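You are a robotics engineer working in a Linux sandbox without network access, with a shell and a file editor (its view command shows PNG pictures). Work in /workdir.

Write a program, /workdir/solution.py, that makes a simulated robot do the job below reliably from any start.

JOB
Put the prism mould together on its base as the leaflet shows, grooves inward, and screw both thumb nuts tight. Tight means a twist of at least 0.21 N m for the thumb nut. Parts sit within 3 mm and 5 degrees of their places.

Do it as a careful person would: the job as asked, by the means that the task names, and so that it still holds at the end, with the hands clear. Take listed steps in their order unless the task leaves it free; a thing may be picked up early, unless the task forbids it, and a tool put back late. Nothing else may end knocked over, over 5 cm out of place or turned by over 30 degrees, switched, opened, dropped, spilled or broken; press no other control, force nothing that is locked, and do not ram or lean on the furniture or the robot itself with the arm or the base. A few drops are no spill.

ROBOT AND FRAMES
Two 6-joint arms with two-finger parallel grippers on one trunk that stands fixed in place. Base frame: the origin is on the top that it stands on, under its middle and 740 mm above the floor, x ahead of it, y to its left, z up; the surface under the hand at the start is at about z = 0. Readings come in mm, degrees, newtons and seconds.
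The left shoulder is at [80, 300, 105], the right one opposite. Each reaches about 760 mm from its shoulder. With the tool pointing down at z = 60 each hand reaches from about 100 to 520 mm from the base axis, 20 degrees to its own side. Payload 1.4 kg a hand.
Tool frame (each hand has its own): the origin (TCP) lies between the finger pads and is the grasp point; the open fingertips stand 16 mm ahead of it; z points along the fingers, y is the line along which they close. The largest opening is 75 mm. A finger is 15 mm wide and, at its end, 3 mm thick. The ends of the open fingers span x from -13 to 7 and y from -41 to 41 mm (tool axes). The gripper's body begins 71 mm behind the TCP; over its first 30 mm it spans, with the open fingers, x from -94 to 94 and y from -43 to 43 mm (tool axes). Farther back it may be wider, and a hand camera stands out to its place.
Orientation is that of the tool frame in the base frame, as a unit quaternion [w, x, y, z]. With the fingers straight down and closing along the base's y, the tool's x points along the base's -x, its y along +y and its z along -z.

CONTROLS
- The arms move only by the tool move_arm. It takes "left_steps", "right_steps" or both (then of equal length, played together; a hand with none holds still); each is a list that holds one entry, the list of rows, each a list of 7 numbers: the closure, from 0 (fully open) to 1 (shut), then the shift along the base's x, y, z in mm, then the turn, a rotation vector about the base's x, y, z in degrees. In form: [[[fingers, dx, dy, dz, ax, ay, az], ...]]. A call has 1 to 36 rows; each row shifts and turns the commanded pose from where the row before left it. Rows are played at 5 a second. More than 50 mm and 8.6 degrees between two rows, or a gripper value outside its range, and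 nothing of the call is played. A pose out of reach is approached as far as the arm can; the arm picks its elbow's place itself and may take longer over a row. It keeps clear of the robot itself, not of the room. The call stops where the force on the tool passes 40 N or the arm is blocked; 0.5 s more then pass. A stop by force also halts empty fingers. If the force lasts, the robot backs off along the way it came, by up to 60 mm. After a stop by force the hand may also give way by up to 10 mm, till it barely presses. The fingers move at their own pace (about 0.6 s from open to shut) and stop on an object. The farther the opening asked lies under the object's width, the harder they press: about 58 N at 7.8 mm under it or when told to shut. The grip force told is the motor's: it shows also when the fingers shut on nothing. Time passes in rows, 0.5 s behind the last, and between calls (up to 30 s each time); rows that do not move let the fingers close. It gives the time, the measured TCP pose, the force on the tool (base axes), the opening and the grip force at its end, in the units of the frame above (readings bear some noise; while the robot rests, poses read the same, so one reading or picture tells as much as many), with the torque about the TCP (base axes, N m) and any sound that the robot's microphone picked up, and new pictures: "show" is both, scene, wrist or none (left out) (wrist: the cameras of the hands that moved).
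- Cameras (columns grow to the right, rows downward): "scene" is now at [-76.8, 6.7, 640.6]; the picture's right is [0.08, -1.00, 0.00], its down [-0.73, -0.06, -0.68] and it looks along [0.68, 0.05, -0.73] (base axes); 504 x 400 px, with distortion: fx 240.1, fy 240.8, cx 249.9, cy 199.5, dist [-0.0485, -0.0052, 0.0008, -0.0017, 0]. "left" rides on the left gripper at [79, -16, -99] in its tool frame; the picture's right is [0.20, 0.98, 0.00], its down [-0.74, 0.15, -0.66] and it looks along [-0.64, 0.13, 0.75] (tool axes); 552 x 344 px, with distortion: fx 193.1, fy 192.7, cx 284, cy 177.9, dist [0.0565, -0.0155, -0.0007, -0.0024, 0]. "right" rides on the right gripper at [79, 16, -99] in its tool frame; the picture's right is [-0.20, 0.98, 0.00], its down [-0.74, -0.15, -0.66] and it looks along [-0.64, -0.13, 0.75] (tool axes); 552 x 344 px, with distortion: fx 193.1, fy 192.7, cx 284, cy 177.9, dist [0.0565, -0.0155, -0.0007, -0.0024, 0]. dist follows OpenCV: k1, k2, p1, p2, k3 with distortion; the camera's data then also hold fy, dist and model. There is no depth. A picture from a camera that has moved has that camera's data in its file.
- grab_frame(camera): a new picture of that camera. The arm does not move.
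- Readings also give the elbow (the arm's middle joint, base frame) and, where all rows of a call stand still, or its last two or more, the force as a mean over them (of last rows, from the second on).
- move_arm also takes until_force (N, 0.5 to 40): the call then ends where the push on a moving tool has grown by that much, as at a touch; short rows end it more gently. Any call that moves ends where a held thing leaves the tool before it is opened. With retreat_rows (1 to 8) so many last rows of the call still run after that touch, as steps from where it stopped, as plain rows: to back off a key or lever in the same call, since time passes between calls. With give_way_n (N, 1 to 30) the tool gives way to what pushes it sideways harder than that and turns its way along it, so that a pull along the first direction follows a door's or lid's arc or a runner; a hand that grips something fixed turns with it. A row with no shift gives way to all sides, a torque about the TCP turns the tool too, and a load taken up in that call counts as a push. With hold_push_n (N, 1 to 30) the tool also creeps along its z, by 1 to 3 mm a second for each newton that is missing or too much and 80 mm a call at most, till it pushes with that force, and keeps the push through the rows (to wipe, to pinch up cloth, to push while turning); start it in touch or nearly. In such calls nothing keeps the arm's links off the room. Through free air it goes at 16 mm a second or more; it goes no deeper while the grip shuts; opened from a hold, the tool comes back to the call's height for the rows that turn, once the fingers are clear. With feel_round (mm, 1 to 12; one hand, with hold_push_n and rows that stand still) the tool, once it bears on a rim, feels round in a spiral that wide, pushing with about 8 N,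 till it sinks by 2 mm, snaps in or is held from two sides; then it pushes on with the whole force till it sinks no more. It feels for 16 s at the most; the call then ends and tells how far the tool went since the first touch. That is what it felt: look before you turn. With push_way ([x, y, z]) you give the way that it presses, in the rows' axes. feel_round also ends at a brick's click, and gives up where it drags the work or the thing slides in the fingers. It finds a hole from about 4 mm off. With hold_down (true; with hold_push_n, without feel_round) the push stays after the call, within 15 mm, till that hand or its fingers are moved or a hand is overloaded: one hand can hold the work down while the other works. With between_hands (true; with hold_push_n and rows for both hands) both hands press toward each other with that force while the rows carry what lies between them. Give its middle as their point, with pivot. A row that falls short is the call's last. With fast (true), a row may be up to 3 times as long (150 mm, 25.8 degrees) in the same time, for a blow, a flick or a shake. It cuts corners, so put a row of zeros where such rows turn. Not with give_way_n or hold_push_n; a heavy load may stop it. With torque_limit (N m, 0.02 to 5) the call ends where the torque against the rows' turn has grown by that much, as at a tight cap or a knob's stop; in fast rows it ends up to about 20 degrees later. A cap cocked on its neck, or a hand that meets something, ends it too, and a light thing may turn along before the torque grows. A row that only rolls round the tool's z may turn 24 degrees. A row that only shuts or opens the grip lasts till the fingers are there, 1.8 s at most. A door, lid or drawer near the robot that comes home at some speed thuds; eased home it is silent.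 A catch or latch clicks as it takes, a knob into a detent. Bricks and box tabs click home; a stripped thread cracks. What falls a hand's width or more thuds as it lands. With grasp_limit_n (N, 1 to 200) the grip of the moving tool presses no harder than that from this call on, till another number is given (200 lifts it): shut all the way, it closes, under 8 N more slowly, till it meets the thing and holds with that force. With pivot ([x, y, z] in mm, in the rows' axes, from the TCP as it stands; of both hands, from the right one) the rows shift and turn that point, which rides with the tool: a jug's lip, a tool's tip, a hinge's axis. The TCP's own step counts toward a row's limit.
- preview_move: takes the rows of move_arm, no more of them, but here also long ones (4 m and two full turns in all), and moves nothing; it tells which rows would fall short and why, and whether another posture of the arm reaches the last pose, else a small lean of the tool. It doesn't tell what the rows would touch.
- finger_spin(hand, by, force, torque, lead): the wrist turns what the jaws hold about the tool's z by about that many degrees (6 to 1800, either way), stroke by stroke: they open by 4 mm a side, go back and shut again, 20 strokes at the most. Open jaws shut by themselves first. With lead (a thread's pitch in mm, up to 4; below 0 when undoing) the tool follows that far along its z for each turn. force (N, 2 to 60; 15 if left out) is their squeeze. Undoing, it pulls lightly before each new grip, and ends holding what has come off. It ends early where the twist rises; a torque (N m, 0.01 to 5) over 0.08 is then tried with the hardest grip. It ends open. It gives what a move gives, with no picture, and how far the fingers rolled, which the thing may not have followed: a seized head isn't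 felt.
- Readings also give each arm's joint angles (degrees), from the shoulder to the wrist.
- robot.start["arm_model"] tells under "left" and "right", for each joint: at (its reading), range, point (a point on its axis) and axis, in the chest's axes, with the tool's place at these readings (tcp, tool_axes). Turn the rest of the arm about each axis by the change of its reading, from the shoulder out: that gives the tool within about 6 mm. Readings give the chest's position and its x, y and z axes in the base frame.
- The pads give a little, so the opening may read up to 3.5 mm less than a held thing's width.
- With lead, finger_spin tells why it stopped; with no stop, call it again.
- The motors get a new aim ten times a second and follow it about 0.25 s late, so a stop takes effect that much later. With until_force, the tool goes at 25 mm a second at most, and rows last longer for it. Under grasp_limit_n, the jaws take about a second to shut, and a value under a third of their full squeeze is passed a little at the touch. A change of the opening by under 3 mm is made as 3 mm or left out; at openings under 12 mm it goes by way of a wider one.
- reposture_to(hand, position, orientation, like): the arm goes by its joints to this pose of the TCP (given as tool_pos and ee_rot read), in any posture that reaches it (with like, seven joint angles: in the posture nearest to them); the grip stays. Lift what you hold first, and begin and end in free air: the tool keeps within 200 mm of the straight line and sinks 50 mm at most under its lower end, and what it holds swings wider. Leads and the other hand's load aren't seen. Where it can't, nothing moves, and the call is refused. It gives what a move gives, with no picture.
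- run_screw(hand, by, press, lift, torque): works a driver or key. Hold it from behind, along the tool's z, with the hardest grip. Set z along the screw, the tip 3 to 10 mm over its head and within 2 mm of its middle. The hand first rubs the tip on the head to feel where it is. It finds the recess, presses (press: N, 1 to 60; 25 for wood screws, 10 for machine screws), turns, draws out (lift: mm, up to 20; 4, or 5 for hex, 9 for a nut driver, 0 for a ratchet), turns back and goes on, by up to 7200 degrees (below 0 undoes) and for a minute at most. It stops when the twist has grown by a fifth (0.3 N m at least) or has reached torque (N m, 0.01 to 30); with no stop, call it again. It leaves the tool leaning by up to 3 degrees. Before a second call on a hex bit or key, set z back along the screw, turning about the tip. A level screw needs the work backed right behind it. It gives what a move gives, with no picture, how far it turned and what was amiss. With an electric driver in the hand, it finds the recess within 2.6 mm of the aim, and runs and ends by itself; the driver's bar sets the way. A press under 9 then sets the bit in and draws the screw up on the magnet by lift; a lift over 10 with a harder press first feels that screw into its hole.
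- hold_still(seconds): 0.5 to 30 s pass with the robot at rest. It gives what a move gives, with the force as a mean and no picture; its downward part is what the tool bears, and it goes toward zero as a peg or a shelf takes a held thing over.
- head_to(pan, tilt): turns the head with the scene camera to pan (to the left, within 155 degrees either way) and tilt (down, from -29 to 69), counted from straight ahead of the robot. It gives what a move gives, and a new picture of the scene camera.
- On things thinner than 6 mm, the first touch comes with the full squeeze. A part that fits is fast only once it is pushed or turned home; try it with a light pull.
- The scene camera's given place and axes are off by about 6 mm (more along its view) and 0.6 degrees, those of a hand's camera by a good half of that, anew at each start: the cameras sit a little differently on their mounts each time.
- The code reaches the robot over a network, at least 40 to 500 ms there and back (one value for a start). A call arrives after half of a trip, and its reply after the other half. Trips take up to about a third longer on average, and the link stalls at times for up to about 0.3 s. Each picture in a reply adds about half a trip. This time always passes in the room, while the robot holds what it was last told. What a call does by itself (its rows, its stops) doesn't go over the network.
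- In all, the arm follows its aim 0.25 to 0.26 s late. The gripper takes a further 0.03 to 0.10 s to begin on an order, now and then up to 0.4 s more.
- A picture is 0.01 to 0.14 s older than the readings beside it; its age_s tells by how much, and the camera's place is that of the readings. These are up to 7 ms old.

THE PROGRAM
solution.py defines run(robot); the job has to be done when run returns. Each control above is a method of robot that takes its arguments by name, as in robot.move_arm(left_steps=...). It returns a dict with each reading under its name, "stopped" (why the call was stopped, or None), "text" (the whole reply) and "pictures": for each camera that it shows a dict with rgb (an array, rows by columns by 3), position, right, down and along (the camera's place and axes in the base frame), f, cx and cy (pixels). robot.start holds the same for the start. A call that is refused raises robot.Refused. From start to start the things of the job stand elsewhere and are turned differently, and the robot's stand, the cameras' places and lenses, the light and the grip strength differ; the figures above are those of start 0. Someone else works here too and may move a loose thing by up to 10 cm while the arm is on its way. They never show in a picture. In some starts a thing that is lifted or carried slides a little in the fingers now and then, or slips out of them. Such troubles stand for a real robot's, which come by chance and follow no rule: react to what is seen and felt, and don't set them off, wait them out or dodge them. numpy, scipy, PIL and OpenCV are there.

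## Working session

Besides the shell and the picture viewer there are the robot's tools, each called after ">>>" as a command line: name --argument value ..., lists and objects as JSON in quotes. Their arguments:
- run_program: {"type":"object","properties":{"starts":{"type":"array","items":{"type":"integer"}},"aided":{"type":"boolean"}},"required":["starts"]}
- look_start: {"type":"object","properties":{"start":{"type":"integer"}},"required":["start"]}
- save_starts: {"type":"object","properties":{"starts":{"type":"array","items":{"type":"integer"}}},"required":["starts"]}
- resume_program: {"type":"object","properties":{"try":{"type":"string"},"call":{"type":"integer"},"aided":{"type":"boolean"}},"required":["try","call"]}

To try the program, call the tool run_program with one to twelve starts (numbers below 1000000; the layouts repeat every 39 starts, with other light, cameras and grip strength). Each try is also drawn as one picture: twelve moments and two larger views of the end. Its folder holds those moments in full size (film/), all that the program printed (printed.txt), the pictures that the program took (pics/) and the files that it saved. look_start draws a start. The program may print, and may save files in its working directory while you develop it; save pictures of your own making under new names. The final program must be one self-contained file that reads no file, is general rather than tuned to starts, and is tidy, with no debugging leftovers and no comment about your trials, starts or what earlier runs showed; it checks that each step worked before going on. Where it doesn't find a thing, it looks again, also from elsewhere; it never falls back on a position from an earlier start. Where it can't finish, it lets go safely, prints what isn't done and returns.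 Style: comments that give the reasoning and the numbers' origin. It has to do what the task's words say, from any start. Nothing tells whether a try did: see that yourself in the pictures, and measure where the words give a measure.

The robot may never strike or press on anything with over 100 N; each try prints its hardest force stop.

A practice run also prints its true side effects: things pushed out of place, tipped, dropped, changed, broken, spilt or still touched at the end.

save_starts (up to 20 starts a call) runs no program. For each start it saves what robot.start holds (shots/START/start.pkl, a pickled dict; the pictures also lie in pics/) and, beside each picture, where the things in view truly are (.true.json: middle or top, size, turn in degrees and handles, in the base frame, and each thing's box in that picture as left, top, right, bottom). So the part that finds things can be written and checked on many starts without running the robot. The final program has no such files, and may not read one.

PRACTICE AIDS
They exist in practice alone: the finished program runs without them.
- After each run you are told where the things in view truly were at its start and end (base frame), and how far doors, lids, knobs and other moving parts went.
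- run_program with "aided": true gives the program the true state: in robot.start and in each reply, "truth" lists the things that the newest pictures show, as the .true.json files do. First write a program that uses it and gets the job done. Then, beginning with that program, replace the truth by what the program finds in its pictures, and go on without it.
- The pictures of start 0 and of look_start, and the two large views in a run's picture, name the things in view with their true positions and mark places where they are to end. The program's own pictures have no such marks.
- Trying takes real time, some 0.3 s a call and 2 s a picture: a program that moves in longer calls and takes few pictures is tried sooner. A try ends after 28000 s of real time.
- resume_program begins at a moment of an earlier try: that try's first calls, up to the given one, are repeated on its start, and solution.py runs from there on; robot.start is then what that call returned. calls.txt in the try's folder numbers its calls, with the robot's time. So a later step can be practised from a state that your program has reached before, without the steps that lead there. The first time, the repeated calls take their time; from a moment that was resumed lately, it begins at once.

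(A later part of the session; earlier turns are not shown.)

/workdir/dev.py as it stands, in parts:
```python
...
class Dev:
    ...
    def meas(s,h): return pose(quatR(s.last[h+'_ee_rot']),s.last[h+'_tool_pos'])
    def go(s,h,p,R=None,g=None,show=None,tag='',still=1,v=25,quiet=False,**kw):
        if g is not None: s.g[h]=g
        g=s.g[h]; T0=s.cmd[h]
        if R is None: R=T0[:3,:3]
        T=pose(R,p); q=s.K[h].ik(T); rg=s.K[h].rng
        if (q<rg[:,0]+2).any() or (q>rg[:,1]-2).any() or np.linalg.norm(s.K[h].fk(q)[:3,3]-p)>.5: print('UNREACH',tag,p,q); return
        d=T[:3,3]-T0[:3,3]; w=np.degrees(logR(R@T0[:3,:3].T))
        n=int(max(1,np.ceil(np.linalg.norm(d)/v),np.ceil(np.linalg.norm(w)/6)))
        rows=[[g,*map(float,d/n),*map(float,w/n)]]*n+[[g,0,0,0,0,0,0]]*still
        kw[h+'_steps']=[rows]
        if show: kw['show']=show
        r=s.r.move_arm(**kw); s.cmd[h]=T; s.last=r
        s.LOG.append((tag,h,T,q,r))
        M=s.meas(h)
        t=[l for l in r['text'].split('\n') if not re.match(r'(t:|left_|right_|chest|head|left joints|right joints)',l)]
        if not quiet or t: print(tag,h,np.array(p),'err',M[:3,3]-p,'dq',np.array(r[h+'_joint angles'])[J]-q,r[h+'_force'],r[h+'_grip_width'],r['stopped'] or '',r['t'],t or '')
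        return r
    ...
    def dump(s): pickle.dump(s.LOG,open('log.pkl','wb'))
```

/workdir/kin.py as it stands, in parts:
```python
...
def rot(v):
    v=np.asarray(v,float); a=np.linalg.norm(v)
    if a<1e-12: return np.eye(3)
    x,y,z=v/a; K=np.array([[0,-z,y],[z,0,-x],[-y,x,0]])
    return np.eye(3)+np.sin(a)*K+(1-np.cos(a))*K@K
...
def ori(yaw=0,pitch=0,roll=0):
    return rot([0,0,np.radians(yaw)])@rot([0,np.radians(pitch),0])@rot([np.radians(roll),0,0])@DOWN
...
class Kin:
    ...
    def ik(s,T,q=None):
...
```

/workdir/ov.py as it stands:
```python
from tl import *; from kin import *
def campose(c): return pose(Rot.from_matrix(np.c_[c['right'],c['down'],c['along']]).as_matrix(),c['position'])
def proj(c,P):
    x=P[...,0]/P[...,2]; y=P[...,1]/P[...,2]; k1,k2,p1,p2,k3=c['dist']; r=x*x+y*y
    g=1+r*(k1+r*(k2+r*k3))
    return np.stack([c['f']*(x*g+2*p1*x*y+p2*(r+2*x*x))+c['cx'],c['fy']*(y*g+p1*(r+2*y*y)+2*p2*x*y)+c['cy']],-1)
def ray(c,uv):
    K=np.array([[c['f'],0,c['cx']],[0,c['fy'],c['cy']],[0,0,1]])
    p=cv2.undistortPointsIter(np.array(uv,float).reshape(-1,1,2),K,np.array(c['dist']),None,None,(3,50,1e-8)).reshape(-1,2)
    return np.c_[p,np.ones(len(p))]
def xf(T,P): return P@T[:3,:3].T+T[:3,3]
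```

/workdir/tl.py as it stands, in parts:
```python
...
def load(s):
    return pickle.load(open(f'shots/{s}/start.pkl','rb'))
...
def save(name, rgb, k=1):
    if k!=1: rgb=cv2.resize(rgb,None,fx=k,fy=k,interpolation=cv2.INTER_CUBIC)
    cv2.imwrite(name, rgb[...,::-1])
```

```bash
cd /workdir && cat ef.py mods.py && cat solution.py
```

```text
"""dev: edge fitter for measuring the parts"""
from ov import *
np.set_printoptions(precision=2,suppress=True,linewidth=200)
inv=np.linalg.inv
def exp6(d): return pose(rot(np.radians(d[3:])),d[:3])
def log6(T): return np.r_[T[:3,3],np.degrees(logR(T[:3,:3]))]
class M:
    def __init__(s): s.seg=[]; s.box=[]; s.cyl=[]
    def line(s,a,b,kind=0,inward=(0,0,0),face=(0,0,0),name=''): s.seg.append((np.array(a,float),np.array(b,float),kind,np.array(inward,float),np.array(face,float),name))
    def loop(s,pts,kind=0,face=(0,0,1),name='',skip=()):
        pts=np.array(pts,float)
        for i in range(len(pts)):
            if i in skip: continue
            a,b=pts[i],pts[(i+1)%len(pts)]; s.line(a,b,kind,np.cross(face,b-a)/np.linalg.norm(b-a),face,name)
    def rect(s,x0,x1,y0,y1,z,**k):
        x0,x1=sorted((x0,x1)); y0,y1=sorted((y0,y1)); s.loop([(x0,y0,z),(x1,y0,z),(x1,y1,z),(x0,y1,z)],**k)
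    def circle(s,x,y,z,r,n=20,hole=False,**k):
        a=np.arange(n)*2*np.pi/n*(-1 if hole else 1); r=r/np.cos(np.pi/n); s.loop(np.c_[x+r*np.cos(a),y+r*np.sin(a),np.full(n,z)],**k)
    def solid(s,x0,x1,y0,y1,z0,z1): s.box.append(np.sort(np.array([[x0,y0,z0],[x1,y1,z1]],float),0))
    def segs(s,eye):
        out=list(s.seg)
        for x,y,z0,z1,r,name in s.cyl:
            d=eye[:2]-[x,y]; D=np.linalg.norm(d); d=d/D; t=np.array([-d[1],d[0]]); c=min(r/D,.99)
            for g in (1,-1):
                p=np.array([x,y])+r*(c*d+g*np.sqrt(1-c*c)*t); out.append((np.r_[p,z0],np.r_[p,z1],0,np.zeros(3),np.zeros(3),name))
        return out
def hidden(P,eye,boxes,eps=.4):
    if not len(boxes): return np.zeros(len(P),bool)
    B=np.array(boxes); d=(P-eye)[:,None,:]; d=np.where(np.abs(d)<1e-9,1e-9,d)
    t0=(B[None,:,0]+eps-eye)/d; t1=(B[None,:,1]-eps-eye)/d
    a=np.minimum(t0,t1).max(2); b=np.maximum(t0,t1).min(2)
    return ((a<b)&(a<1)&(b>0)).any(1)
def sample(c,m,T,mask=None,step=3.):
    eye=inv(T)[:3,3]; S=m.segs(eye); I=[];U=[]
    for i,(a,b,k,iw,f,nm) in enumerate(S):
        if f.any() and f@(eye-a)<=0.1*np.linalg.norm(eye-a): continue
        u=np.linspace(0,1,33); P=xf(T,a+u[:,None]*(b-a)); ok=(P[:,2]>15)&(np.hypot(P[:,0],P[:,1])<1.9*P[:,2])
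        if ok.sum()<2: continue
        u=u[ok]; p=proj(c,P[ok]); l=np.r_[0,np.cumsum(np.linalg.norm(np.diff(p,axis=0),axis=1))]
        n=max(1,int((l[-1]-2)/step)); t=np.interp(l[-1]/2+(np.arange(n)-(n-1)/2)*step,l,u)
        I+=[i]*n; U+=list(t)
    I=np.array(I,int);U=np.array(U)
    if not len(I): return None
    A=np.array([s[0] for s in S])[I]; B=np.array([s[1] for s in S])[I]; IW=np.array([s[3] for s in S])[I]; Kd=np.array([s[2] for s in S])[I]
    P=A+U[:,None]*(B-A); p=proj(c,xf(T,P)); t=proj(c,xf(T,P+1e-3*(B-A)))-p; t/=np.linalg.norm(t,axis=1)[:,None]; n=np.c_[-t[:,1],t[:,0]]
    n*=np.where(((proj(c,xf(T,P+.1*IW))-p)*n).sum(1)<0,-1,1)[:,None]
    H,W=c['rgb'].shape[:2]; ok=(p[:,0]>3)&(p[:,0]<W-4)&(p[:,1]>4)&(p[:,1]<H-4)
    if mask is not None: ok[ok]=~mask[p[ok,1].round().astype(int),p[ok,0].round().astype(int)]
    ok&=~hidden(P,eye,m.box)
    return dict(i=I[ok],u=U[ok],P=P[ok],p=p[ok],n=n[ok],kind=Kd[ok],name=np.array([s[5] for s in S])[I[ok]])
def feat(c):
    if 'F' not in c:
        x=cv2.GaussianBlur(c['rgb'].astype(np.float32),(0,0),.5); r,g,b=x[...,0],x[...,1],x[...,2]
        c['F']=np.dstack([(r+g+b)/3,2*(g-(r+b)/2),(b-r)])
    return c['F']
def measure(c,s,R,K=4):
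    o=np.arange(-R-1.5,R+1.6,.5); n=s['n']; t=np.c_[-n[:,1],n[:,0]]; pr=0
    for k in (-1,0,1):
        q=(s['p'][:,None]+o[None,:,None]*n[:,None]+k*t[:,None]).astype(np.float32)
        pr=pr+cv2.remap(feat(c),q[...,0],q[...,1],cv2.INTER_CUBIC,borderMode=cv2.BORDER_REPLICATE)/3
    d=(pr[:,4:]-pr[:,:-4]+pr[:,3:-1]-pr[:,1:-3])/3; o=o[2:-2]; k=s['kind'][:,None]
    g=np.select([k==0,k==1,k==2,k==3],[np.linalg.norm(d,axis=2),d[...,0],-d[...,1],d[...,2]])
    a,b,e=g[:,:-2],g[:,1:-1],g[:,2:]; pk=np.where((b>a)&(b>=e)&(b>2),b,0)
    off=o[1:-1]+.25*(a-e)/np.minimum(a-2*b+e,-1e-6)
    j=np.argsort(-pk,1)[:,:K]; r=np.arange(len(pk))[:,None]
    return np.clip(off[r,j],-R-1,R+1),pk[r,j]
def assign(res,st,sig):
    w=(st**2/(st**2+25))*(st/(st.max(1,keepdims=True)+1e-6))**.7*np.exp(-.5*(res/sig)**2)
    j=w.argmax(1); r=np.arange(len(w)); return j,w[r,j]/(w[r,j]+.1)
def jac(c,T,s):
    P=xf(T,s['P']); p=proj(c,P); G=np.stack([((proj(c,P+e*.01)-p)*s['n']).sum(1)/.01 for e in np.eye(3)],1)
    return p,np.c_[G,np.cross(P,G)*np.pi/180]
def edgew(s,w):
    ne=np.bincount(s['i'],w)[s['i']]; return w/(.3**2+ne*.12**2)
def fit(c,m,T,mask,Rs=(8,5,3,2,2),prior=(20,5),T0=None):
    T0=T.copy() if T0 is None else T0; L=np.diag([prior[0]**-2]*3+[prior[1]**-2]*3)
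    for R in Rs:
        s=sample(c,m,T,mask); off,st=measure(c,s,R)
        for sig in (R/2,R/3,R/4):
            p,Jm=jac(c,T,s); res=off-((p-s['p'])*s['n']).sum(1)[:,None]; j,w=assign(res,st,sig); r=res[np.arange(len(j)),j]; W=edgew(s,w)/max(1,sig)**2
            d=np.linalg.solve(Jm.T@(Jm*W[:,None])+L,Jm.T@(W*r)-L@log6(T@inv(T0))); T=exp6(d)@T
    s['w']=w; s['r']=r; s['q']=s['p']+s['n']*off[np.arange(len(j)),j][:,None]; s['cov']=inv(Jm.T@(Jm*W[:,None])+L)
    return T,s
def search(c,m,T,mask,rng=8,top=8):
    s=sample(c,m,T,mask,8); F=cv2.GaussianBlur(feat(c),(0,0),1); gx=cv2.Sobel(F,-1,1,0)/8; gy=cv2.Sobel(F,-1,0,1)/8
    ang=np.round(np.arctan2(s['n'][:,1],s['n'][:,0])/(np.pi/8)).astype(int)%16; maps={}
    g=np.arange(-rng,rng+.1,1.); W=np.stack(np.meshgrid(g,g,g[::2]),-1).reshape(-1,3); Rm=Rot.from_rotvec(W,degrees=True).as_matrix()
    p=proj(c,np.einsum('kij,nj->kni',Rm,xf(T,s['P']))).round().astype(int); sc=np.zeros(len(W)); H,Wd=F.shape[:2]
    for k,a in set(zip(s['kind'],ang)):
        d=gx*np.cos(a*np.pi/8)+gy*np.sin(a*np.pi/8); e=-gx*np.sin(a*np.pi/8)+gy*np.cos(a*np.pi/8)
        f=lambda d:[np.linalg.norm(d,axis=2),d[...,0],-d[...,1],d[...,2]][k]
        v=np.maximum(f(d)-1.5*np.abs(f(e)),0); v=v*v/(v*v+9)
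        if mask is not None: v[mask]=0
        v=cv2.GaussianBlur(cv2.dilate(v.astype(np.float32),np.ones((5,5))),(0,0),2.5); q=p[:,(s['kind']==k)&(ang==a)]
        sc+=v[q[...,1].clip(0,H-1),q[...,0].clip(0,Wd-1)].sum(1)
    best=None; done=[]
    for i in np.argsort(-sc):
        if any(np.abs(W[i]-d).max()<2.5 for d in done): continue
        done.append(W[i]); T1,s1=fit(c,m,pose(Rm[i],[0,0,0])@T,mask,(10,7,4,2),T0=T)
        if best is None or s1['w'].sum()>best[1]['w'].sum(): best=T1,s1
        if len(done)>=top: break
    return best
def draw(c,ss,k=3):
    im=cv2.resize(c['rgb'],None,fx=k,fy=k,interpolation=cv2.INTER_CUBIC)
    for s in ss:
        if s is None: continue
        for p,w in zip(s['p'],s.get('w',np.zeros(len(s['p'])))): cv2.circle(im,tuple(np.int32(((p+.5)*k-.5)*16)),16 if k<5 else 24,(0,255,0) if w>.5 else (255,0,0),-1,cv2.LINE_AA,4)
    return im
def gripmask(ims):
    x=np.array(ims).astype(np.float32).mean(3); m=((x.std(0)<9)&(np.median(x,0)<95)).astype(np.uint8)
    m=cv2.morphologyEx(m,cv2.MORPH_OPEN,np.ones((2,2))); m[300:,150:420]=1
    n,l=cv2.connectedComponents(m); cs,_=cv2.findContours((l==l[330,280]).astype(np.uint8),cv2.RETR_EXTERNAL,1); m=np.zeros_like(m); cv2.drawContours(m,cs,-1,1,-1)
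    return cv2.dilate(m,np.ones((9,9)))>0
def bundle(views,build,D,free,iters=4,R=2,prior=(20,5),intr=False,show=True):
    """views: list of [c,T,mask]; dims in D fitted together with the poses"""
    D=dict(D)
    for it in range(iters):
        m=build(D); ms=[build({**D,k:D[k]+.01}) for k in free]; nf=len(free)+(4 if intr else 0); H=np.eye(nf)*1e-2; b=np.zeros(nf); SS=[]
        for v in views:
            c,T,mask=v; T,s=fit(c,m,T,mask,(R,R),prior); v[1]=T; SS.append(s)
            p,Jm=jac(c,T,s); r=((s['q']-p)*s['n']).sum(1); W=edgew(s,s['w']); eye=inv(T)[:3,3]
            def pts(mm):
                S=mm.segs(eye); A=np.array([x[0] for x in S])[s['i']]; B=np.array([x[1] for x in S])[s['i']]; return (proj(c,xf(T,A+s['u'][:,None]*(B-A)))*s['n']).sum(1)
            p0=pts(m); Jd=[(pts(mm)-p0)/.01 for mm in ms]
            if intr:
                for k in ('f','fy','cx','cy'): Jd.append(((proj({**c,k:c[k]+.01},xf(T,s['P']))-p)*s['n']).sum(1)/.01)
            Jd=np.array(Jd).T
            A=Jm.T@(Jm*W[:,None])+np.diag([prior[0]**-2]*3+[prior[1]**-2]*3); Bm=Jm.T@(Jd*W[:,None])
            H+=Jd.T@(Jd*W[:,None])-Bm.T@np.linalg.solve(A,Bm); b+=Jd.T@(W*r)-Bm.T@np.linalg.solve(A,Jm.T@(W*r))
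        d=np.linalg.solve(H,b)
        for k,x in zip(free,d): D[k]+=x
        if intr:
            for v in views:
                for k,x in zip(('f','fy','cx','cy'),d[-4:]): v[0][k]+=x
    sd=np.sqrt(np.diag(inv(H)))
    print({k:'%.2f±%.2f'%(D[k],e) for k,e in zip(free,sd)})
    if intr: print([views[0][0][k] for k in ('f','fy','cx','cy')],sd[-4:])
    nm=np.concatenate([s['name'] for s in SS]); w=np.concatenate([s['w'] for s in SS]); r=np.concatenate([s['r'] for s in SS])
    if show: print(' | '.join('%s n%d w%.2f r%.2f±%.2f'%(k,(nm==k).sum(),w[nm==k].mean(),np.average(r[nm==k],weights=w[nm==k]+1e-9),np.sqrt(np.average(r[nm==k]**2,weights=w[nm==k]+1e-9))) for k in np.unique(nm)))
    return D,SS
from ef import *
def base(D):
    m=M(); t=8; m.rect(-D['lx'],D['lx'],-D['ly'],D['ly'],t,kind=2,name='plate'); m.solid(-107.5,107.5,-135,135,0,t)
    for x,y,f in (((-1,-1),(1,-1),(0,-1,0)),((1,-1),(1,1),(1,0,0)),((1,1),(-1,1),(0,1,0)),((-1,1),(-1,-1),(-1,0,0))):
        m.line((x[0]*107.5,x[1]*135,D['zb']),(y[0]*107.5,y[1]*135,D['zb']),0,face=np.array(f,float),name='bottom')
    for g in (1,-1):
        m.cyl+=[(0,D['sy']*g,10,70,D['sr'],'stud'),(0,D['sy']*g,82,100,D['tr'],'thread')]; m.solid(-2,2,116*g,120*g,8,101)
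        m.circle(0,D['sy']*g,D['sz'],D['tipr'],8,name='tip')
        for e in (1,-1):
            m.rect(e*D['xe'],e*D['xi'],g*D['i0'],g*D['i1'],D['fz'],kind=1,name='inner'); m.solid(e*103.5,e*84,g*73,g*79,8,17.9)
            m.rect(e*D['xe'],e*D['xo'],g*D['o0'],g*D['o1'],D['fz'],kind=1,name='outer'); m.solid(e*103.5,e*70.5,g*93,g*99.5,8,17.9)
            m.rect(e*D['s0'],e*D['s1'],g*79.5,g*93,D['fz'],kind=1,name='stop',skip=(0,2)); m.solid(e*103,e*96,g*79,g*93,8,17.9)
    return m
DB=dict(lx=107.3,ly=134.8,zb=0,sy=118,sr=4,tr=3.85,sz=102,tipr=3,xe=103.3,xi=83.7,xo=70.1,i0=73.55,i1=78.15,o0=94,o1=98.55,s0=101.7,s1=97,fz=18)
def plate(D):
    m=M(); L=D['L']; pts=[(L,D['b']),(-L,D['b']),(-L,D['f'])]
    for x in (-D['g2'],-D['g1'],D['g1'],D['g2']): pts+=[(x-D['gw'],D['f']),(x-D['gw'],D['gb']),(x+D['gw'],D['gb']),(x+D['gw'],D['f'])]
    pts+=[(L,D['f'])]
    m.loop([(x,y,40) for x,y in pts],kind=1,name='top'); m.solid(-95,95,-2,6,0,39.9)
    e=[-95,-80.5,-69.5,-30.5,-19.5,19.5,30.5,69.5,80.5,95]
    for i in range(0,10,2):
        m.solid(e[i],e[i+1],-6,0,0,37.5); m.line((e[i],-6,D['z0']),(e[i+1],-6,D['z0']),0,face=np.array([0,-1.,0]),name='foot')
    m.line((-95,6,D['z0']),(95,6,D['z0']),0,face=np.array([0,1.,0]),name='foot')
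    for x in (-D['g2'],-D['g1'],D['g1'],D['g2']):
        for g in (1,-1): m.line((x+g*D['vw'],-6,2),(x+g*D['vw'],-6,36),0,face=np.array([0,-1.,0]),name='groove')
    for g in (1,-1):
        for y in (-6,6): m.line((g*95,y,2),(g*95,y,38),0,name='corner')
    return m
DP=dict(L=95,b=6,f=-6,g1=25,g2=75,gw=7,gb=-2,z0=0,vw=5.5)
def hopper(D):
    m=M(); H=D['H']; X,Y=D['X'],D['Y']; m.rect(-X,X,-Y,Y,H,kind=0,name='rim')
    for a,b in ((-D['xi'],-D['d1']),(-D['d0'],D['d0']),(D['d1'],D['xi'])):
        m.loop([(a,-D['yi'],H),(a,D['yi'],H),(b,D['yi'],H),(b,-D['yi'],H)],kind=0,name='cell')
    for g in (1,-1):
        m.solid(g*X,g*D['xi'],-Y,Y,0,H); m.solid(-X,X,g*Y,g*D['yi'],0,H); m.solid(g*D['d0'],g*D['d1'],-Y,Y,D['dz'],H)
        m.line((g*D['X0'],-Y,0),(g*D['X0'],Y,0),0,face=np.array([g,0,0.]),name='footx'); m.line((g*D['xi0'],-Y,0),(g*D['xi0'],Y,0),0,face=np.array([-g,0,0.]),name='infoot')
        for e in (1,-1):
            m.line((e*X,g*D['Y0'],0),(e*13,g*D['Y0'],0),0,face=np.array([0,g,0.]),name='footy')
            m.line((e*D['ew'],g*(Y+1),D['ez']),(e*D['ew'],g*108,D['ez']),0,name='strap')
            m.line((e*X,g*Y,1),(e*X,g*Y,H-1),0,name='corner')
            m.line((g*D['d00'],-D['yi'],D['dz']),(g*D['d00'],D['yi'],D['dz']),0,face=np.array([-g,0,0.]),name='divfoot') if e>0 else m.line((g*D['d10'],-D['yi'],D['dz']),(g*D['d10'],D['yi'],D['dz']),0,face=np.array([g,0,0.]),name='divfoot')
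        m.circle(0,g*D['ey'],D['ez'],D['hr'],10,name='hole')
        a=np.radians(np.linspace(-30,210,13)); p=np.c_[D['er']*np.cos(a),g*(D['ey']+D['er']*np.sin(a)),np.full(13,D['ez'])]
        for i in range(12): m.line(p[i],p[i+1],0,name='ear')
    return m
DH=dict(H=28,X=75,Y=85,xi=70,yi=80,d0=22.5,d1=27.5,dz=0,X0=75,Y0=85,xi0=70,ew=11,ez=4,ey=118,hr=5,er=14,d00=22.5,d10=27.5)
def ring(D):
    m=M(); m.circle(0,0,D['h'],D['r'],16,kind=1,name='top'); m.circle(0,0,D['h'],D['ri'],10,hole=True,kind=1,name='hole'); m.circle(0,0,0,D['r0'],16,name='foot',face=(0,0,1)); m.cyl+=[(0,0,1,D['h']-1,D['rs'],'side')]
    for a in (.5,.707,.866): m.solid(-a*D['r'],a*D['r'],-np.sqrt(1-a*a)*D['r'],np.sqrt(1-a*a)*D['r'],0,D['h'])
    return m
def wall(D):
    m=M(); m.rect(-D['L'],D['L'],-D['w'],D['w'],40,kind=1,name='top'); m.solid(-83.5,83.5,-5,5,0,39.9)
    for g in (1,-1):
        m.line((-83.5,5*g,0),(83.5,5*g,0),0,face=np.array([0,g,0.]),name='foot'); m.line((83.5*g,-5,0),(83.5*g,5,0),0,face=np.array([g,0,0.]),name='foot')
        for y in (-5,5): m.line((g*83.5,y,2),(g*83.5,y,38),0,name='corner')
    return m
def Z(x,y,z,a): return pose(rot([0,0,np.radians(a)]),[x,y,z])
def gmask(h):
    mask=np.zeros((344,552),np.uint8); p=np.array([(233,138),(241,146),(212,270),(290,272),(294,256),(322,258),(324,170),(339,156),(415,235),(436,290),(400,344),(150,344),(122,240)])
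    if h=='right': p=np.array([(340,134),(332,142),(358,270),(282,266),(276,252),(248,254),(246,170),(230,152),(160,225),(130,280),(170,344),(420,344),(452,232)])
    cv2.fillPoly(mask,[p],1); return mask>0
def pic(r,h):
    c=dict(r['pictures'][h]); c['cx']-=.5; c['cy']-=.5; return c
import sys; sys.path.insert(0,'/workdir')
from dev import *
def run(robot):
    D=Dev(robot); go=D.go; W='wrist'
    go('left',[330,280,140],ori())
    go('left',[330,60,140],ori(),show=W,tag='base')
    go('left',[330,44,110],ori(),show=W,tag='base')
    go('left',[300,70,70],ori(),show=W,tag='base')
    go('left',[300,70,50],ori(0,10),show=W,tag='base')
    go('left',[300,70,70],ori(-40,10),show=W,tag='base')
    go('left',[320,50,70],ori(-60,0),show=W,tag='base')
    go('left',[320,50,70],ori(-20,0),show=W,tag='base')
    go('left',[320,50,70],ori(30,0),show=W,tag='base')
    go('left',[320,60,70],ori(60,0),show=W,tag='base')
    go('left',[370,70,70],ori(30,-10),show=W,tag='base')
    go('left',[400,70,55],ori(0,-10),show=W,tag='base')
    go('left',[300,70,70],ori(0,0))
    go('left',[220,100,70],ori(0,-15),show=W,tag='base')
    go('left',[220,128,45],ori(0,-30),show=W,tag='base')
    go('left',[250,100,70],ori(0,0),show=W,tag='base')
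    go('left',[270,100,70],ori(40,0),show=W,tag='base')
    go('left',[250,70,70],ori(0,0),show=W,tag='base')
    p=np.array([320,50,70.])
    go('left',p,ori(0,0),show=W,tag='h0')
    for ax in range(3):
        for i,st in enumerate([1]*6+[-1]*12+[1]*6):
            p[ax]+=st*1.5
            go('left',p.copy(),still=0,show=W if i%3==2 else None,tag='hy%d'%ax)
    go('left',[330,60,140],ori())
    go('left',[330,300,140],ori())
    go('right',[330,-280,140],ori())
    go('right',[330,0,140],ori(),show=W,tag='base')
    go('right',[330,30,110],ori(),show=W,tag='base')
    go('right',[300,20,70],ori(),show=W,tag='base')
    go('right',[300,20,70],ori(40,10),show=W,tag='base')
    go('right',[320,40,70],ori(60,0),show=W,tag='base')
    go('right',[320,30,70],ori(-30,0),show=W,tag='base')
    go('right',[370,20,70],ori(-30,-10),show=W,tag='base')
    go('right',[300,20,70],ori(0,0))
    go('right',[220,-10,70],ori(0,-15),show=W,tag='base')
    go('right',[220,-40,45],ori(0,-30),show=W,tag='base')
    go('right',[220,-40,100],ori(0,0))
    go('right',[280,-210,90],ori(0,0),show=W,tag='tray')
    go('right',[280,-230,70],ori(0,0),show=W,tag='tray')
    go('right',[280,-330,70],ori(0,0),show=W,tag='tray')
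    go('right',[310,-330,65],ori(0,20),show=W,tag='tray')
    go('right',[310,-240,65],ori(0,20),show=W,tag='tray')
    go('right',[260,-280,80],ori(0,0),show=W,tag='tray')
    go('right',[400,-200,70],ori(0,0),show=W,tag='tray')
    go('right',[420,-280,100],ori(0,0),show=W,tag='tray')
    go('right',[400,-350,70],ori(0,0),show=W,tag='tray')
    go('right',[400,-340,70],ori(70,0),show=W,tag='tray')
    go('right',[400,-200,70],ori(70,0),show=W,tag='tray')
    go('right',[400,-180,70],ori(-70,0),show=W,tag='tray')
    D.dump()
```

View /workdir/start0/pics/000_scene.png

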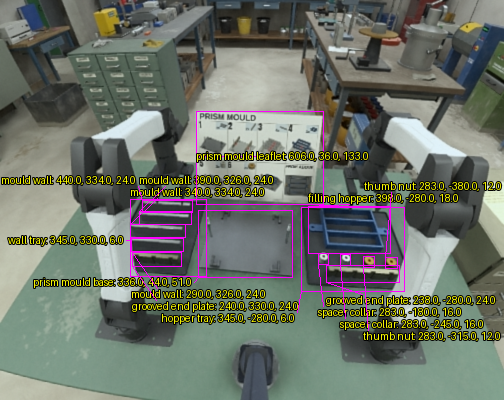

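```bash
cd /workdir && cat > m1.py <<'E'
from mods import *
L=pickle.load(open('runs/005_start0/log.pkl','rb'))
P=[(i,e) for i,e in enumerate(L) if e[4]['pictures']]
print([(i,e[0],e[1]) for i,e in P])
sel=[P[k] for k in (0,2,5,11)]
im=[e[4]['pictures'][e[1]]['rgb'] for i,e in sel]
save('v/a.png',np.vstack([np.hstack(im[:2]),np.hstack(im[2:])]),1.5)
sel=[p for p in P if p[1][0]=='tray'][::3][:4]
im=[e[4]['pictures'][e[1]]['rgb'] for i,e in sel]
save('v/b.png',np.vstack([np.hstack(im[:2]),np.hstack(im[2:])]),1.5)
print(L[3][4]['text'])
E
python m1.py; cat t7.py; cat t9.py
```

```text
[(1, 'base', 'left'), (2, 'base', 'left'), (3, 'base', 'left'), (4, 'base', 'left'), (5, 'base', 'left'), (6, 'base', 'left'), (7, 'base', 'left'), (8, 'base', 'left'), (9, 'base', 'left'), (10, 'base', 'left'), (12, 'base', 'left'), (13, 'base', 'left'), (14, 'base', 'left'), (15, 'base', 'left'), (16, 'base', 'left'), (17, 'h0', 'left'), (20, 'hy0', 'left'), (23, 'hy0', 'left'), (26, 'hy0', 'left'), (29, 'hy0', 'left'), (32, 'hy0', 'left'), (35, 'hy0', 'left'), (38, 'hy0', 'left'), (41, 'hy0', 'left'), (44, 'hy1', 'left'), (47, 'hy1', 'left'), (50, 'hy1', 'left'), (53, 'hy1', 'left'), (56, 'hy1', 'left'), (59, 'hy1', 'left'), (62, 'hy1', 'left'), (65, 'hy1', 'left'), (68, 'hy2', 'left'), (71, 'hy2', 'left'), (74, 'hy2', 'left'), (77, 'hy2', 'left'), (80, 'hy2', 'left'), (83, 'hy2', 'left'), (86, 'hy2', 'left'), (89, 'hy2', 'left'), (92, 'base', 'right'), (93, 'base', 'right'), (94, 'base', 'right'), (95, 'base', 'right'), (97, 'base', 'right'), (98, 'base', 'right'), (100, 'tray', 'right'), (101, 'tray', 'right'), (102, 'tray', 'right'), (103, 'tray', 'right'), (104, 'tray', 'right'), (105, 'tray', 'right'), (106, 'tray', 'right'), (107, 'tray', 'right'), (108, 'tray', 'right'), (109, 'tray',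 'right'), (110, 'tray', 'right'), (111, 'tray', 'right')]
t: 6.7
left_tool_pos: [299.2, 72.1, 50.1]
left_ee_rot: [-0.077, -0.002, 0.997, 0.005]
left_force: [-2.0, 2.0, -0.8]
left_torque: [0.02, -0.05, 0.0]
left_grip_width: 74.9
left_grip_force: 0.1
left_joint angles: [36.6, 28.9, 0.0, 87.5, 71.0, 85.2, 36.6]
left_elbow: [178.0, 212.1, 336.0]
right_tool_pos: [398.8, -294.1, 120.9]
right_ee_rot: [-0.009, 0.002, 1.0, 0.005]
right_force: [-0.4, -0.6, 0.7]
right_torque: [0.0, 0.03, -0.03]
right_grip_width: 74.9
right_grip_force: 0.1
right_joint angles: [0.6, 25.9, 0.0, 73.8, 81.3, 89.4, 0.8]
right_elbow: [195.0, -298.9, 342.8]
left joints allow a turn about the tool's z of: [160.0, -80.0]
chest position: [-0.2, 0.0, 104.9]
chest axes: [[1.0, 0.0, 0.0], [0.0, 1.0, 0.0], [0.0, 0.0, 1.0]]
head pan, tilt: [4.6, 47.2]
from mods import *
from scipy.optimize import least_squares
V,res,cov,mask=pickle.load(open('v/basefit3.pkl','rb'))
L=pickle.load(open('runs/005_start0/log.pkl','rb'))
cmd={r['t']:q for t,h,T,q,r in L}
K=Kin(load(0),'left'); V=V[:-4]
Mt=np.mean([inv(pose(quatR(r['left_ee_rot']),r['left_tool_pos']))@campose(r['pictures']['left']) for r in V],0); Mt[:3,:3]=Rot.from_matrix(Mt[:3,:3]).as_matrix()
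B=pose(rot([0,0,np.radians(-1)]),[336,44,0])
for r,T in list(zip(V,res))[:17]:
    q=np.array(r['left_joint angles'])[J]
    Tt=B@inv(T)@inv(exp6(np.array([3,-2,-4,0,0,0.]))@Mt); Tr=K.fk(q)
    Z=pose(rot([0,0,np.radians(q[0])]),[0,0,0])
    print(q,'dp',Tt[:3,3]-Tr[:3,3],'w',log6(Tt@inv(Tr))[3:],'arm',Z[:3,:3]@(Tt[:3,3]-Tr[:3,3]),Z[:3,:3]@log6(Tt@inv(Tr))[3:])
Q=[K.ik(campose(r['pictures']['left'])@inv(Mt),np.array(r['left_joint angles'])[J]) for r in V]
DQ=[np.array(r['left_joint angles'])[J]-cmd[r['t']] for r in V]
def grav(q):
    T,Jm=K.fk(q,True); return Jm[2]*180/np.pi/300
def run(use):
    def f(x,pr=True):
        B=pose(rot([0,0,np.radians(-1+x[2])]),[336+x[0],44+x[1],0]); out=[]
        for i,(q,T) in enumerate(zip(Q,res)):
            qq=q+x[3:9]+x[27:33]*DQ[i]
            if 'g' in use: qq=qq+x[15:21]*grav(q)
            if 's' in use: qq=qq+x[21:27]*(q-Q[17])/50
            F=K.fk(qq)
            if 'w' in use: F=pose(np.eye(3),x[33:36])@F
            if 'r' in use: F=pose(np.eye(3),[60,300,0])@exp6(np.r_[0,0,0,x[36:39]])@pose(np.eye(3),[-60,-300,0])@F
            if 'R' in use: F[:3,:3]=rot(np.radians(x[36:39]))@F[:3,:3]
            out.append(log6(inv(F@exp6(x[9:15])@Mt)@B@inv(T)))
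        out=np.array(out)
        if not pr: return out
        return np.r_[(out/[.3,.3,.3,.1,.1,.1]).ravel(),x[:3]/.4,x[3:9]/3,x[9:12]/4,x[12:15]/(3 if 'm' in use else .4),x[15:33]/2,x[33:36]/20,x[36:39]/3]
    x=least_squares(f,np.zeros(39)).x; e=f(x,False)
    print(use,'rms',e[:17].std(0),e[17:].std(0),'\n  base',x[:3],'off',x[3:9],'mount',x[9:15],'\n  g',x[15:21],'s',x[21:27],'t',x[27:33],'w',x[33:])
for u in ('','w','wg','wr','wR','wm','wsg','wsgrm'): run(u)
from mods import *
views,D=pickle.load(open('v/hop.pkl','rb'))
S=118/118.4; Hp=Z(398,-280,4,0)
def sub(build,D,X,free,minn=30,rng=2):
    vs=[]
    for c,T,mask in views:
        T0=T@inv(Hp)@X; s=sample(c,build(D),T0,mask)
        if s is None or len(s['p'])<minn: continue
        vs.append([c,T0,mask])
    return vs
# plate
vs=sub(plate,DP,Z(238,-280,4,-90),None,150)
for v in vs: v[1]=fit(v[0],plate(DP),v[1],v[2],(4,3,2),prior=(2,.3))[0]
Dp,SS=bundle(vs,plate,DP,[k for k in DP if k not in ('g2','b')],5,prior=(1,.1))
ims=[draw(vs[i][0],[SS[i]],3)[:480] for i in (2,5)]
# rings: poses tied to the hopper's camera poses
for nm,X0,D0 in (('collar',Z(283,-245,4,0),dict(h=24,r=11,ri=4.7,r0=11,rs=11)),('collar',Z(283,-180,4,0),dict(h=24,r=11,ri=4.7,r0=11,rs=11)),('nut',Z(283,-315,4,0),dict(h=16,r=13.7,ri=4,r0=13.7,rs=13.7))):
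    vs=sub(ring,D0,X0,None,30)
    for v in vs: v[1]=fit(v[0],ring(D0),v[1],v[2],(4,3,2),prior=(.7,.05))[0]
    Dr,SS=bundle(vs,ring,D0,list(D0),4,prior=(.3,.03))
L4=pickle.load(open('runs/004_start0/log.pkl','rb')); mk=gmask('left'); vs=[]
def walls(D):
    m=M()
    for x,y in ((290,326),(340,334),(390,326),(440,334)):
        w=wall(D); T=Z(x,y,4,-90)
        m.seg+=[(xf(T,a),xf(T,b),k,T[:3,:3]@i,T[:3,:3]@f,n) for a,b,k,i,f,n in w.seg]; m.box+=[np.sort(xf(T,b),0) for b in w.box]
    w=plate(Dp); T=Z(240,330,4,-90)
    m.seg+=[(xf(T,a),xf(T,b),k,T[:3,:3]@i,T[:3,:3]@f,'p'+n) for a,b,k,i,f,n in w.seg]; m.box+=[np.sort(xf(T,b),0) for b in w.box]
    return m
DW=dict(L=83.5,w=5)
for i in (0,2,3,4,5,6,11,12,13):
    c=pic(L4[i][4],'left'); T,s=search(c,walls(DW),inv(campose(c)),mk,8); vs.append([c,T,mk])
Dw,SS=bundle(vs,walls,DW,list(DW),4,prior=(200,5))
ims.append(draw(vs[4][0],[SS[4]],3)[:660])
save('v/a.png',np.vstack(ims))
```

View /workdir/v/a.png

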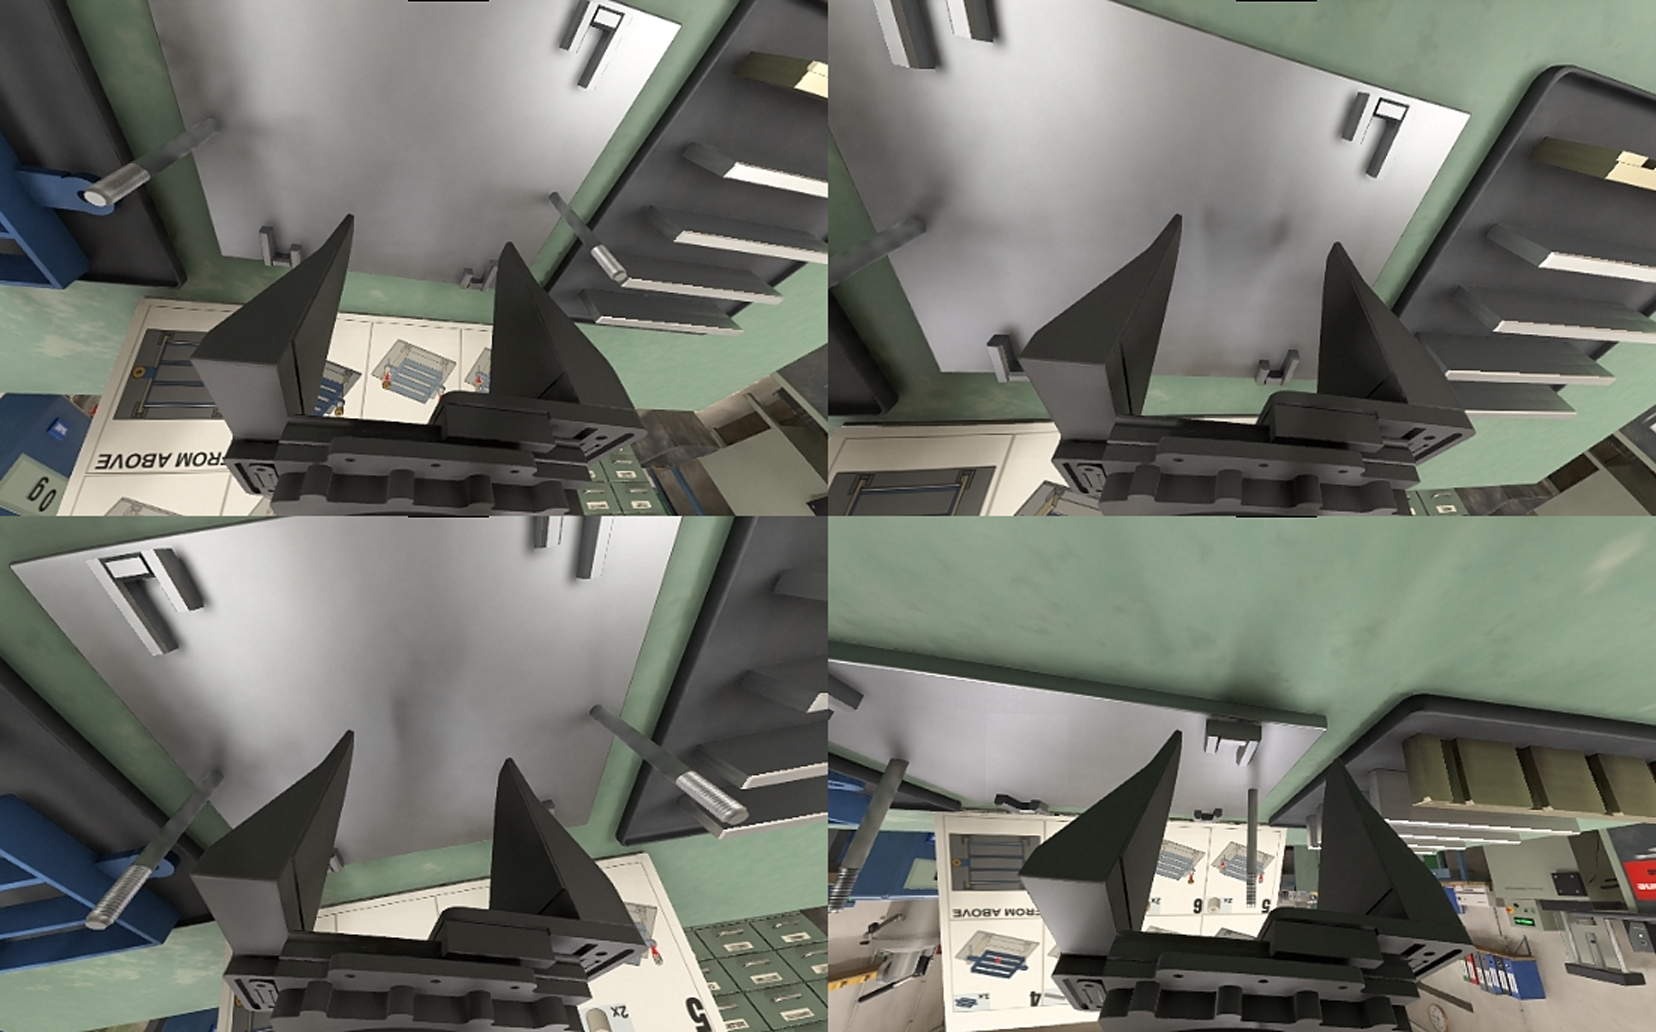

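View /workdir/v/b.png

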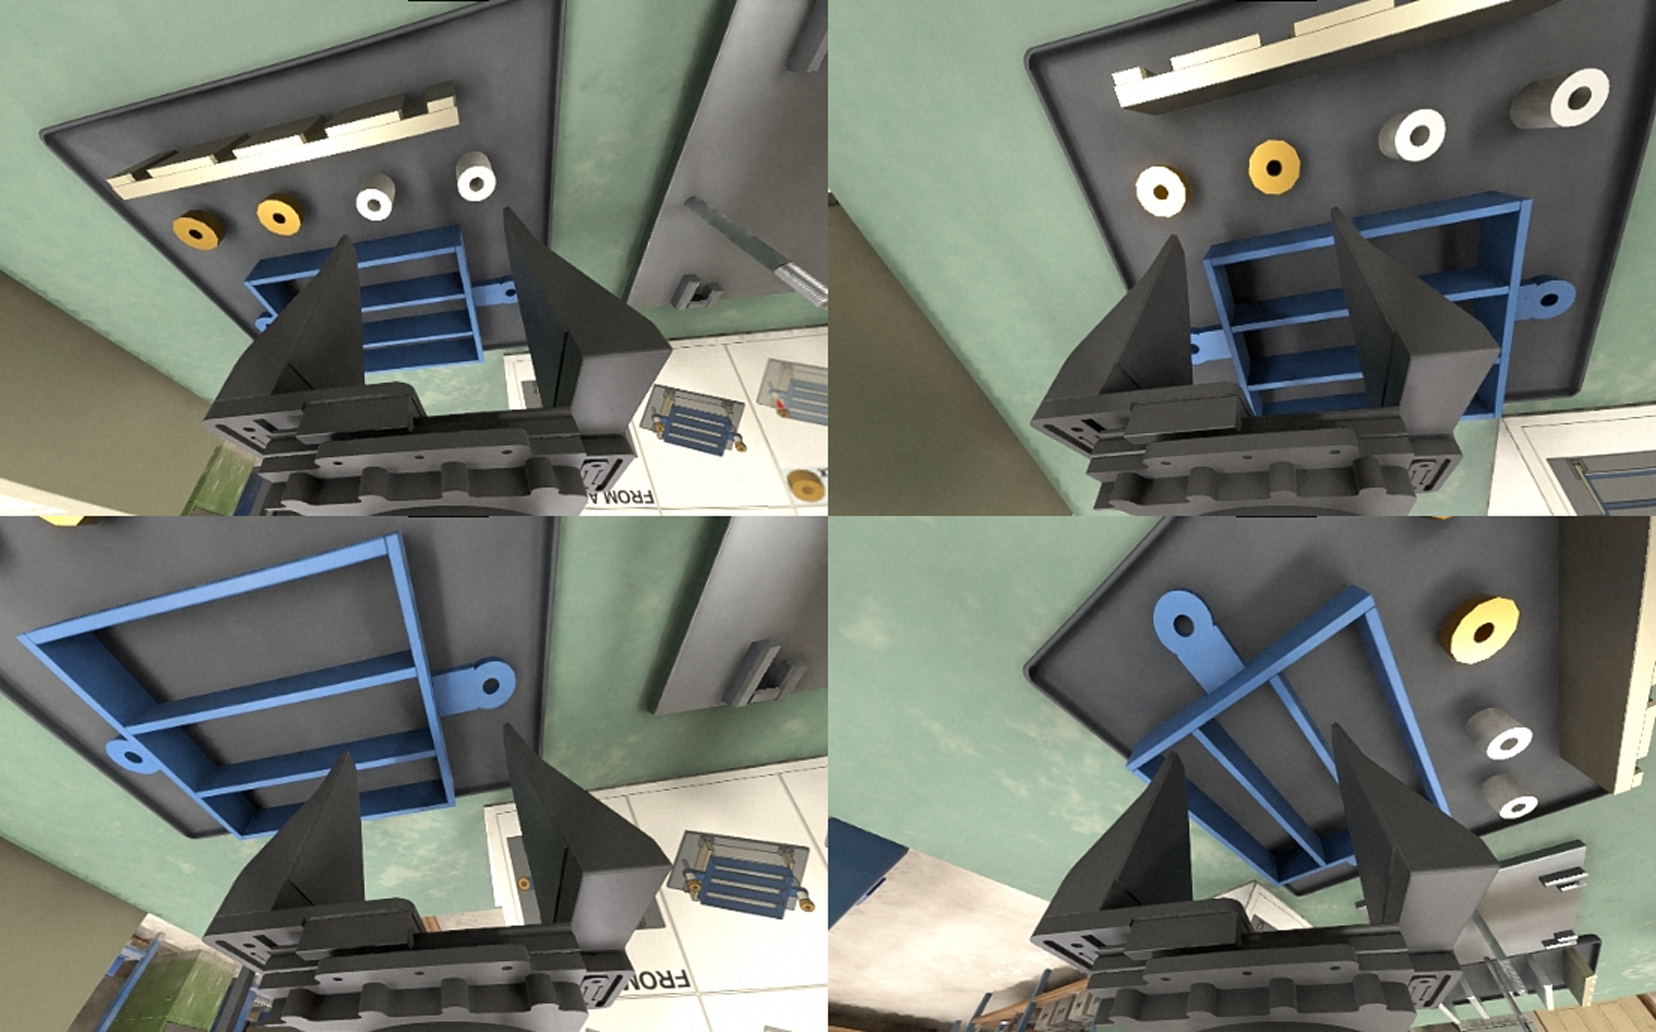

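```bash
cd /workdir && cat > solution.py <<'E'
import sys; sys.path.insert(0,'/workdir')
from dev import *
def run(robot):
    D=Dev(robot); go=D.go; W='wrist'
    for h,s in (('left',1),('right',-1)):
        go(h,[330,280*s,140],ori())
        go(h,[250,250*s,140],ori())
        go(h,[200,50*s,130],ori(0,10))
        go(h,[170,40*s,60],ori(0,15))
        for g in (0,.3,.6,.85,1):
            go(h,[170,40*s,60],g=g,still=6,show=W,tag='grip')
        go(h,[200,50*s,130],ori(0,10),g=0)
        go(h,[330,280*s,140],ori())
    # each hand seen by the other
    go('left',[260,110,200],ori(-90,0,0)@rot([0,0,0]),tag='x')
    h='left'
    go(h,[300,280,120],ori())
    # command after a stop / reposture
    def show(r,tag): 
        D.last=r; M=D.meas(h); print(tag,M[:3,3],np.array(r[h+'_joint angles'])[J],r[h+'_force'],r[h+'_torque'],r['stopped'],r['t'],[l for l in r['text'].split('\n') if not re.match(r'(t:|left_|right_|chest|head|left joints|right joints)',l)])
    go(h,[300,540,120],ori()); go(h,[300,540,50],ori())
    T=D.cmd[h].copy(); q=D.K[h].ik(T); print('q',q)
    qq=Rot.from_matrix(T[:3,:3]).as_quat(); qq=[float(qq[3]),*map(float,qq[:3])]
    show(robot.reposture_to(hand=h,position=[300,540,50],orientation=qq),'rep same')
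    show(robot.reposture_to(hand=h,position=[300,540,70],orientation=qq),'rep up')
    show(robot.move_arm(left_steps=[[[0,0,0,0,0,0,0]]*3]),'still')
    show(robot.move_arm(left_steps=[[[0,0,0,-20,0,0,0]]]),'down20')
    show(robot.move_arm(left_steps=[[[1,0,0,0,0,0,0]]]),'shut')
    for i in range(12): show(robot.move_arm(left_steps=[[[1,0,0,-5,0,0,0]]]),'press %d'%(45-5*i))
    show(robot.hold_still(seconds=1),'hold')
    for i in range(3): show(robot.move_arm(left_steps=[[[1,0,0,20,0,0,0]]]),'up')
    show(robot.move_arm(left_steps=[[[1,0,0,-10,0,0,0]]*7],until_force=8),'until')
    show(robot.move_arm(left_steps=[[[1,0,0,0,0,0,0]]*3]),'still')
    show(robot.move_arm(left_steps=[[[1,0,0,40,0,0,0]]]),'up40')
    show(robot.finger_spin(hand=h,by=200,force=20,lead=1.25),'spin')
    show(robot.move_arm(left_steps=[[[0,0,0,0,0,0,0]]*3]),'still')
    show(robot.move_arm(left_steps=[[[0,0,0,40,0,0,0]]]),'up40')
    D.dump()
E
```

```text
(no output)
```

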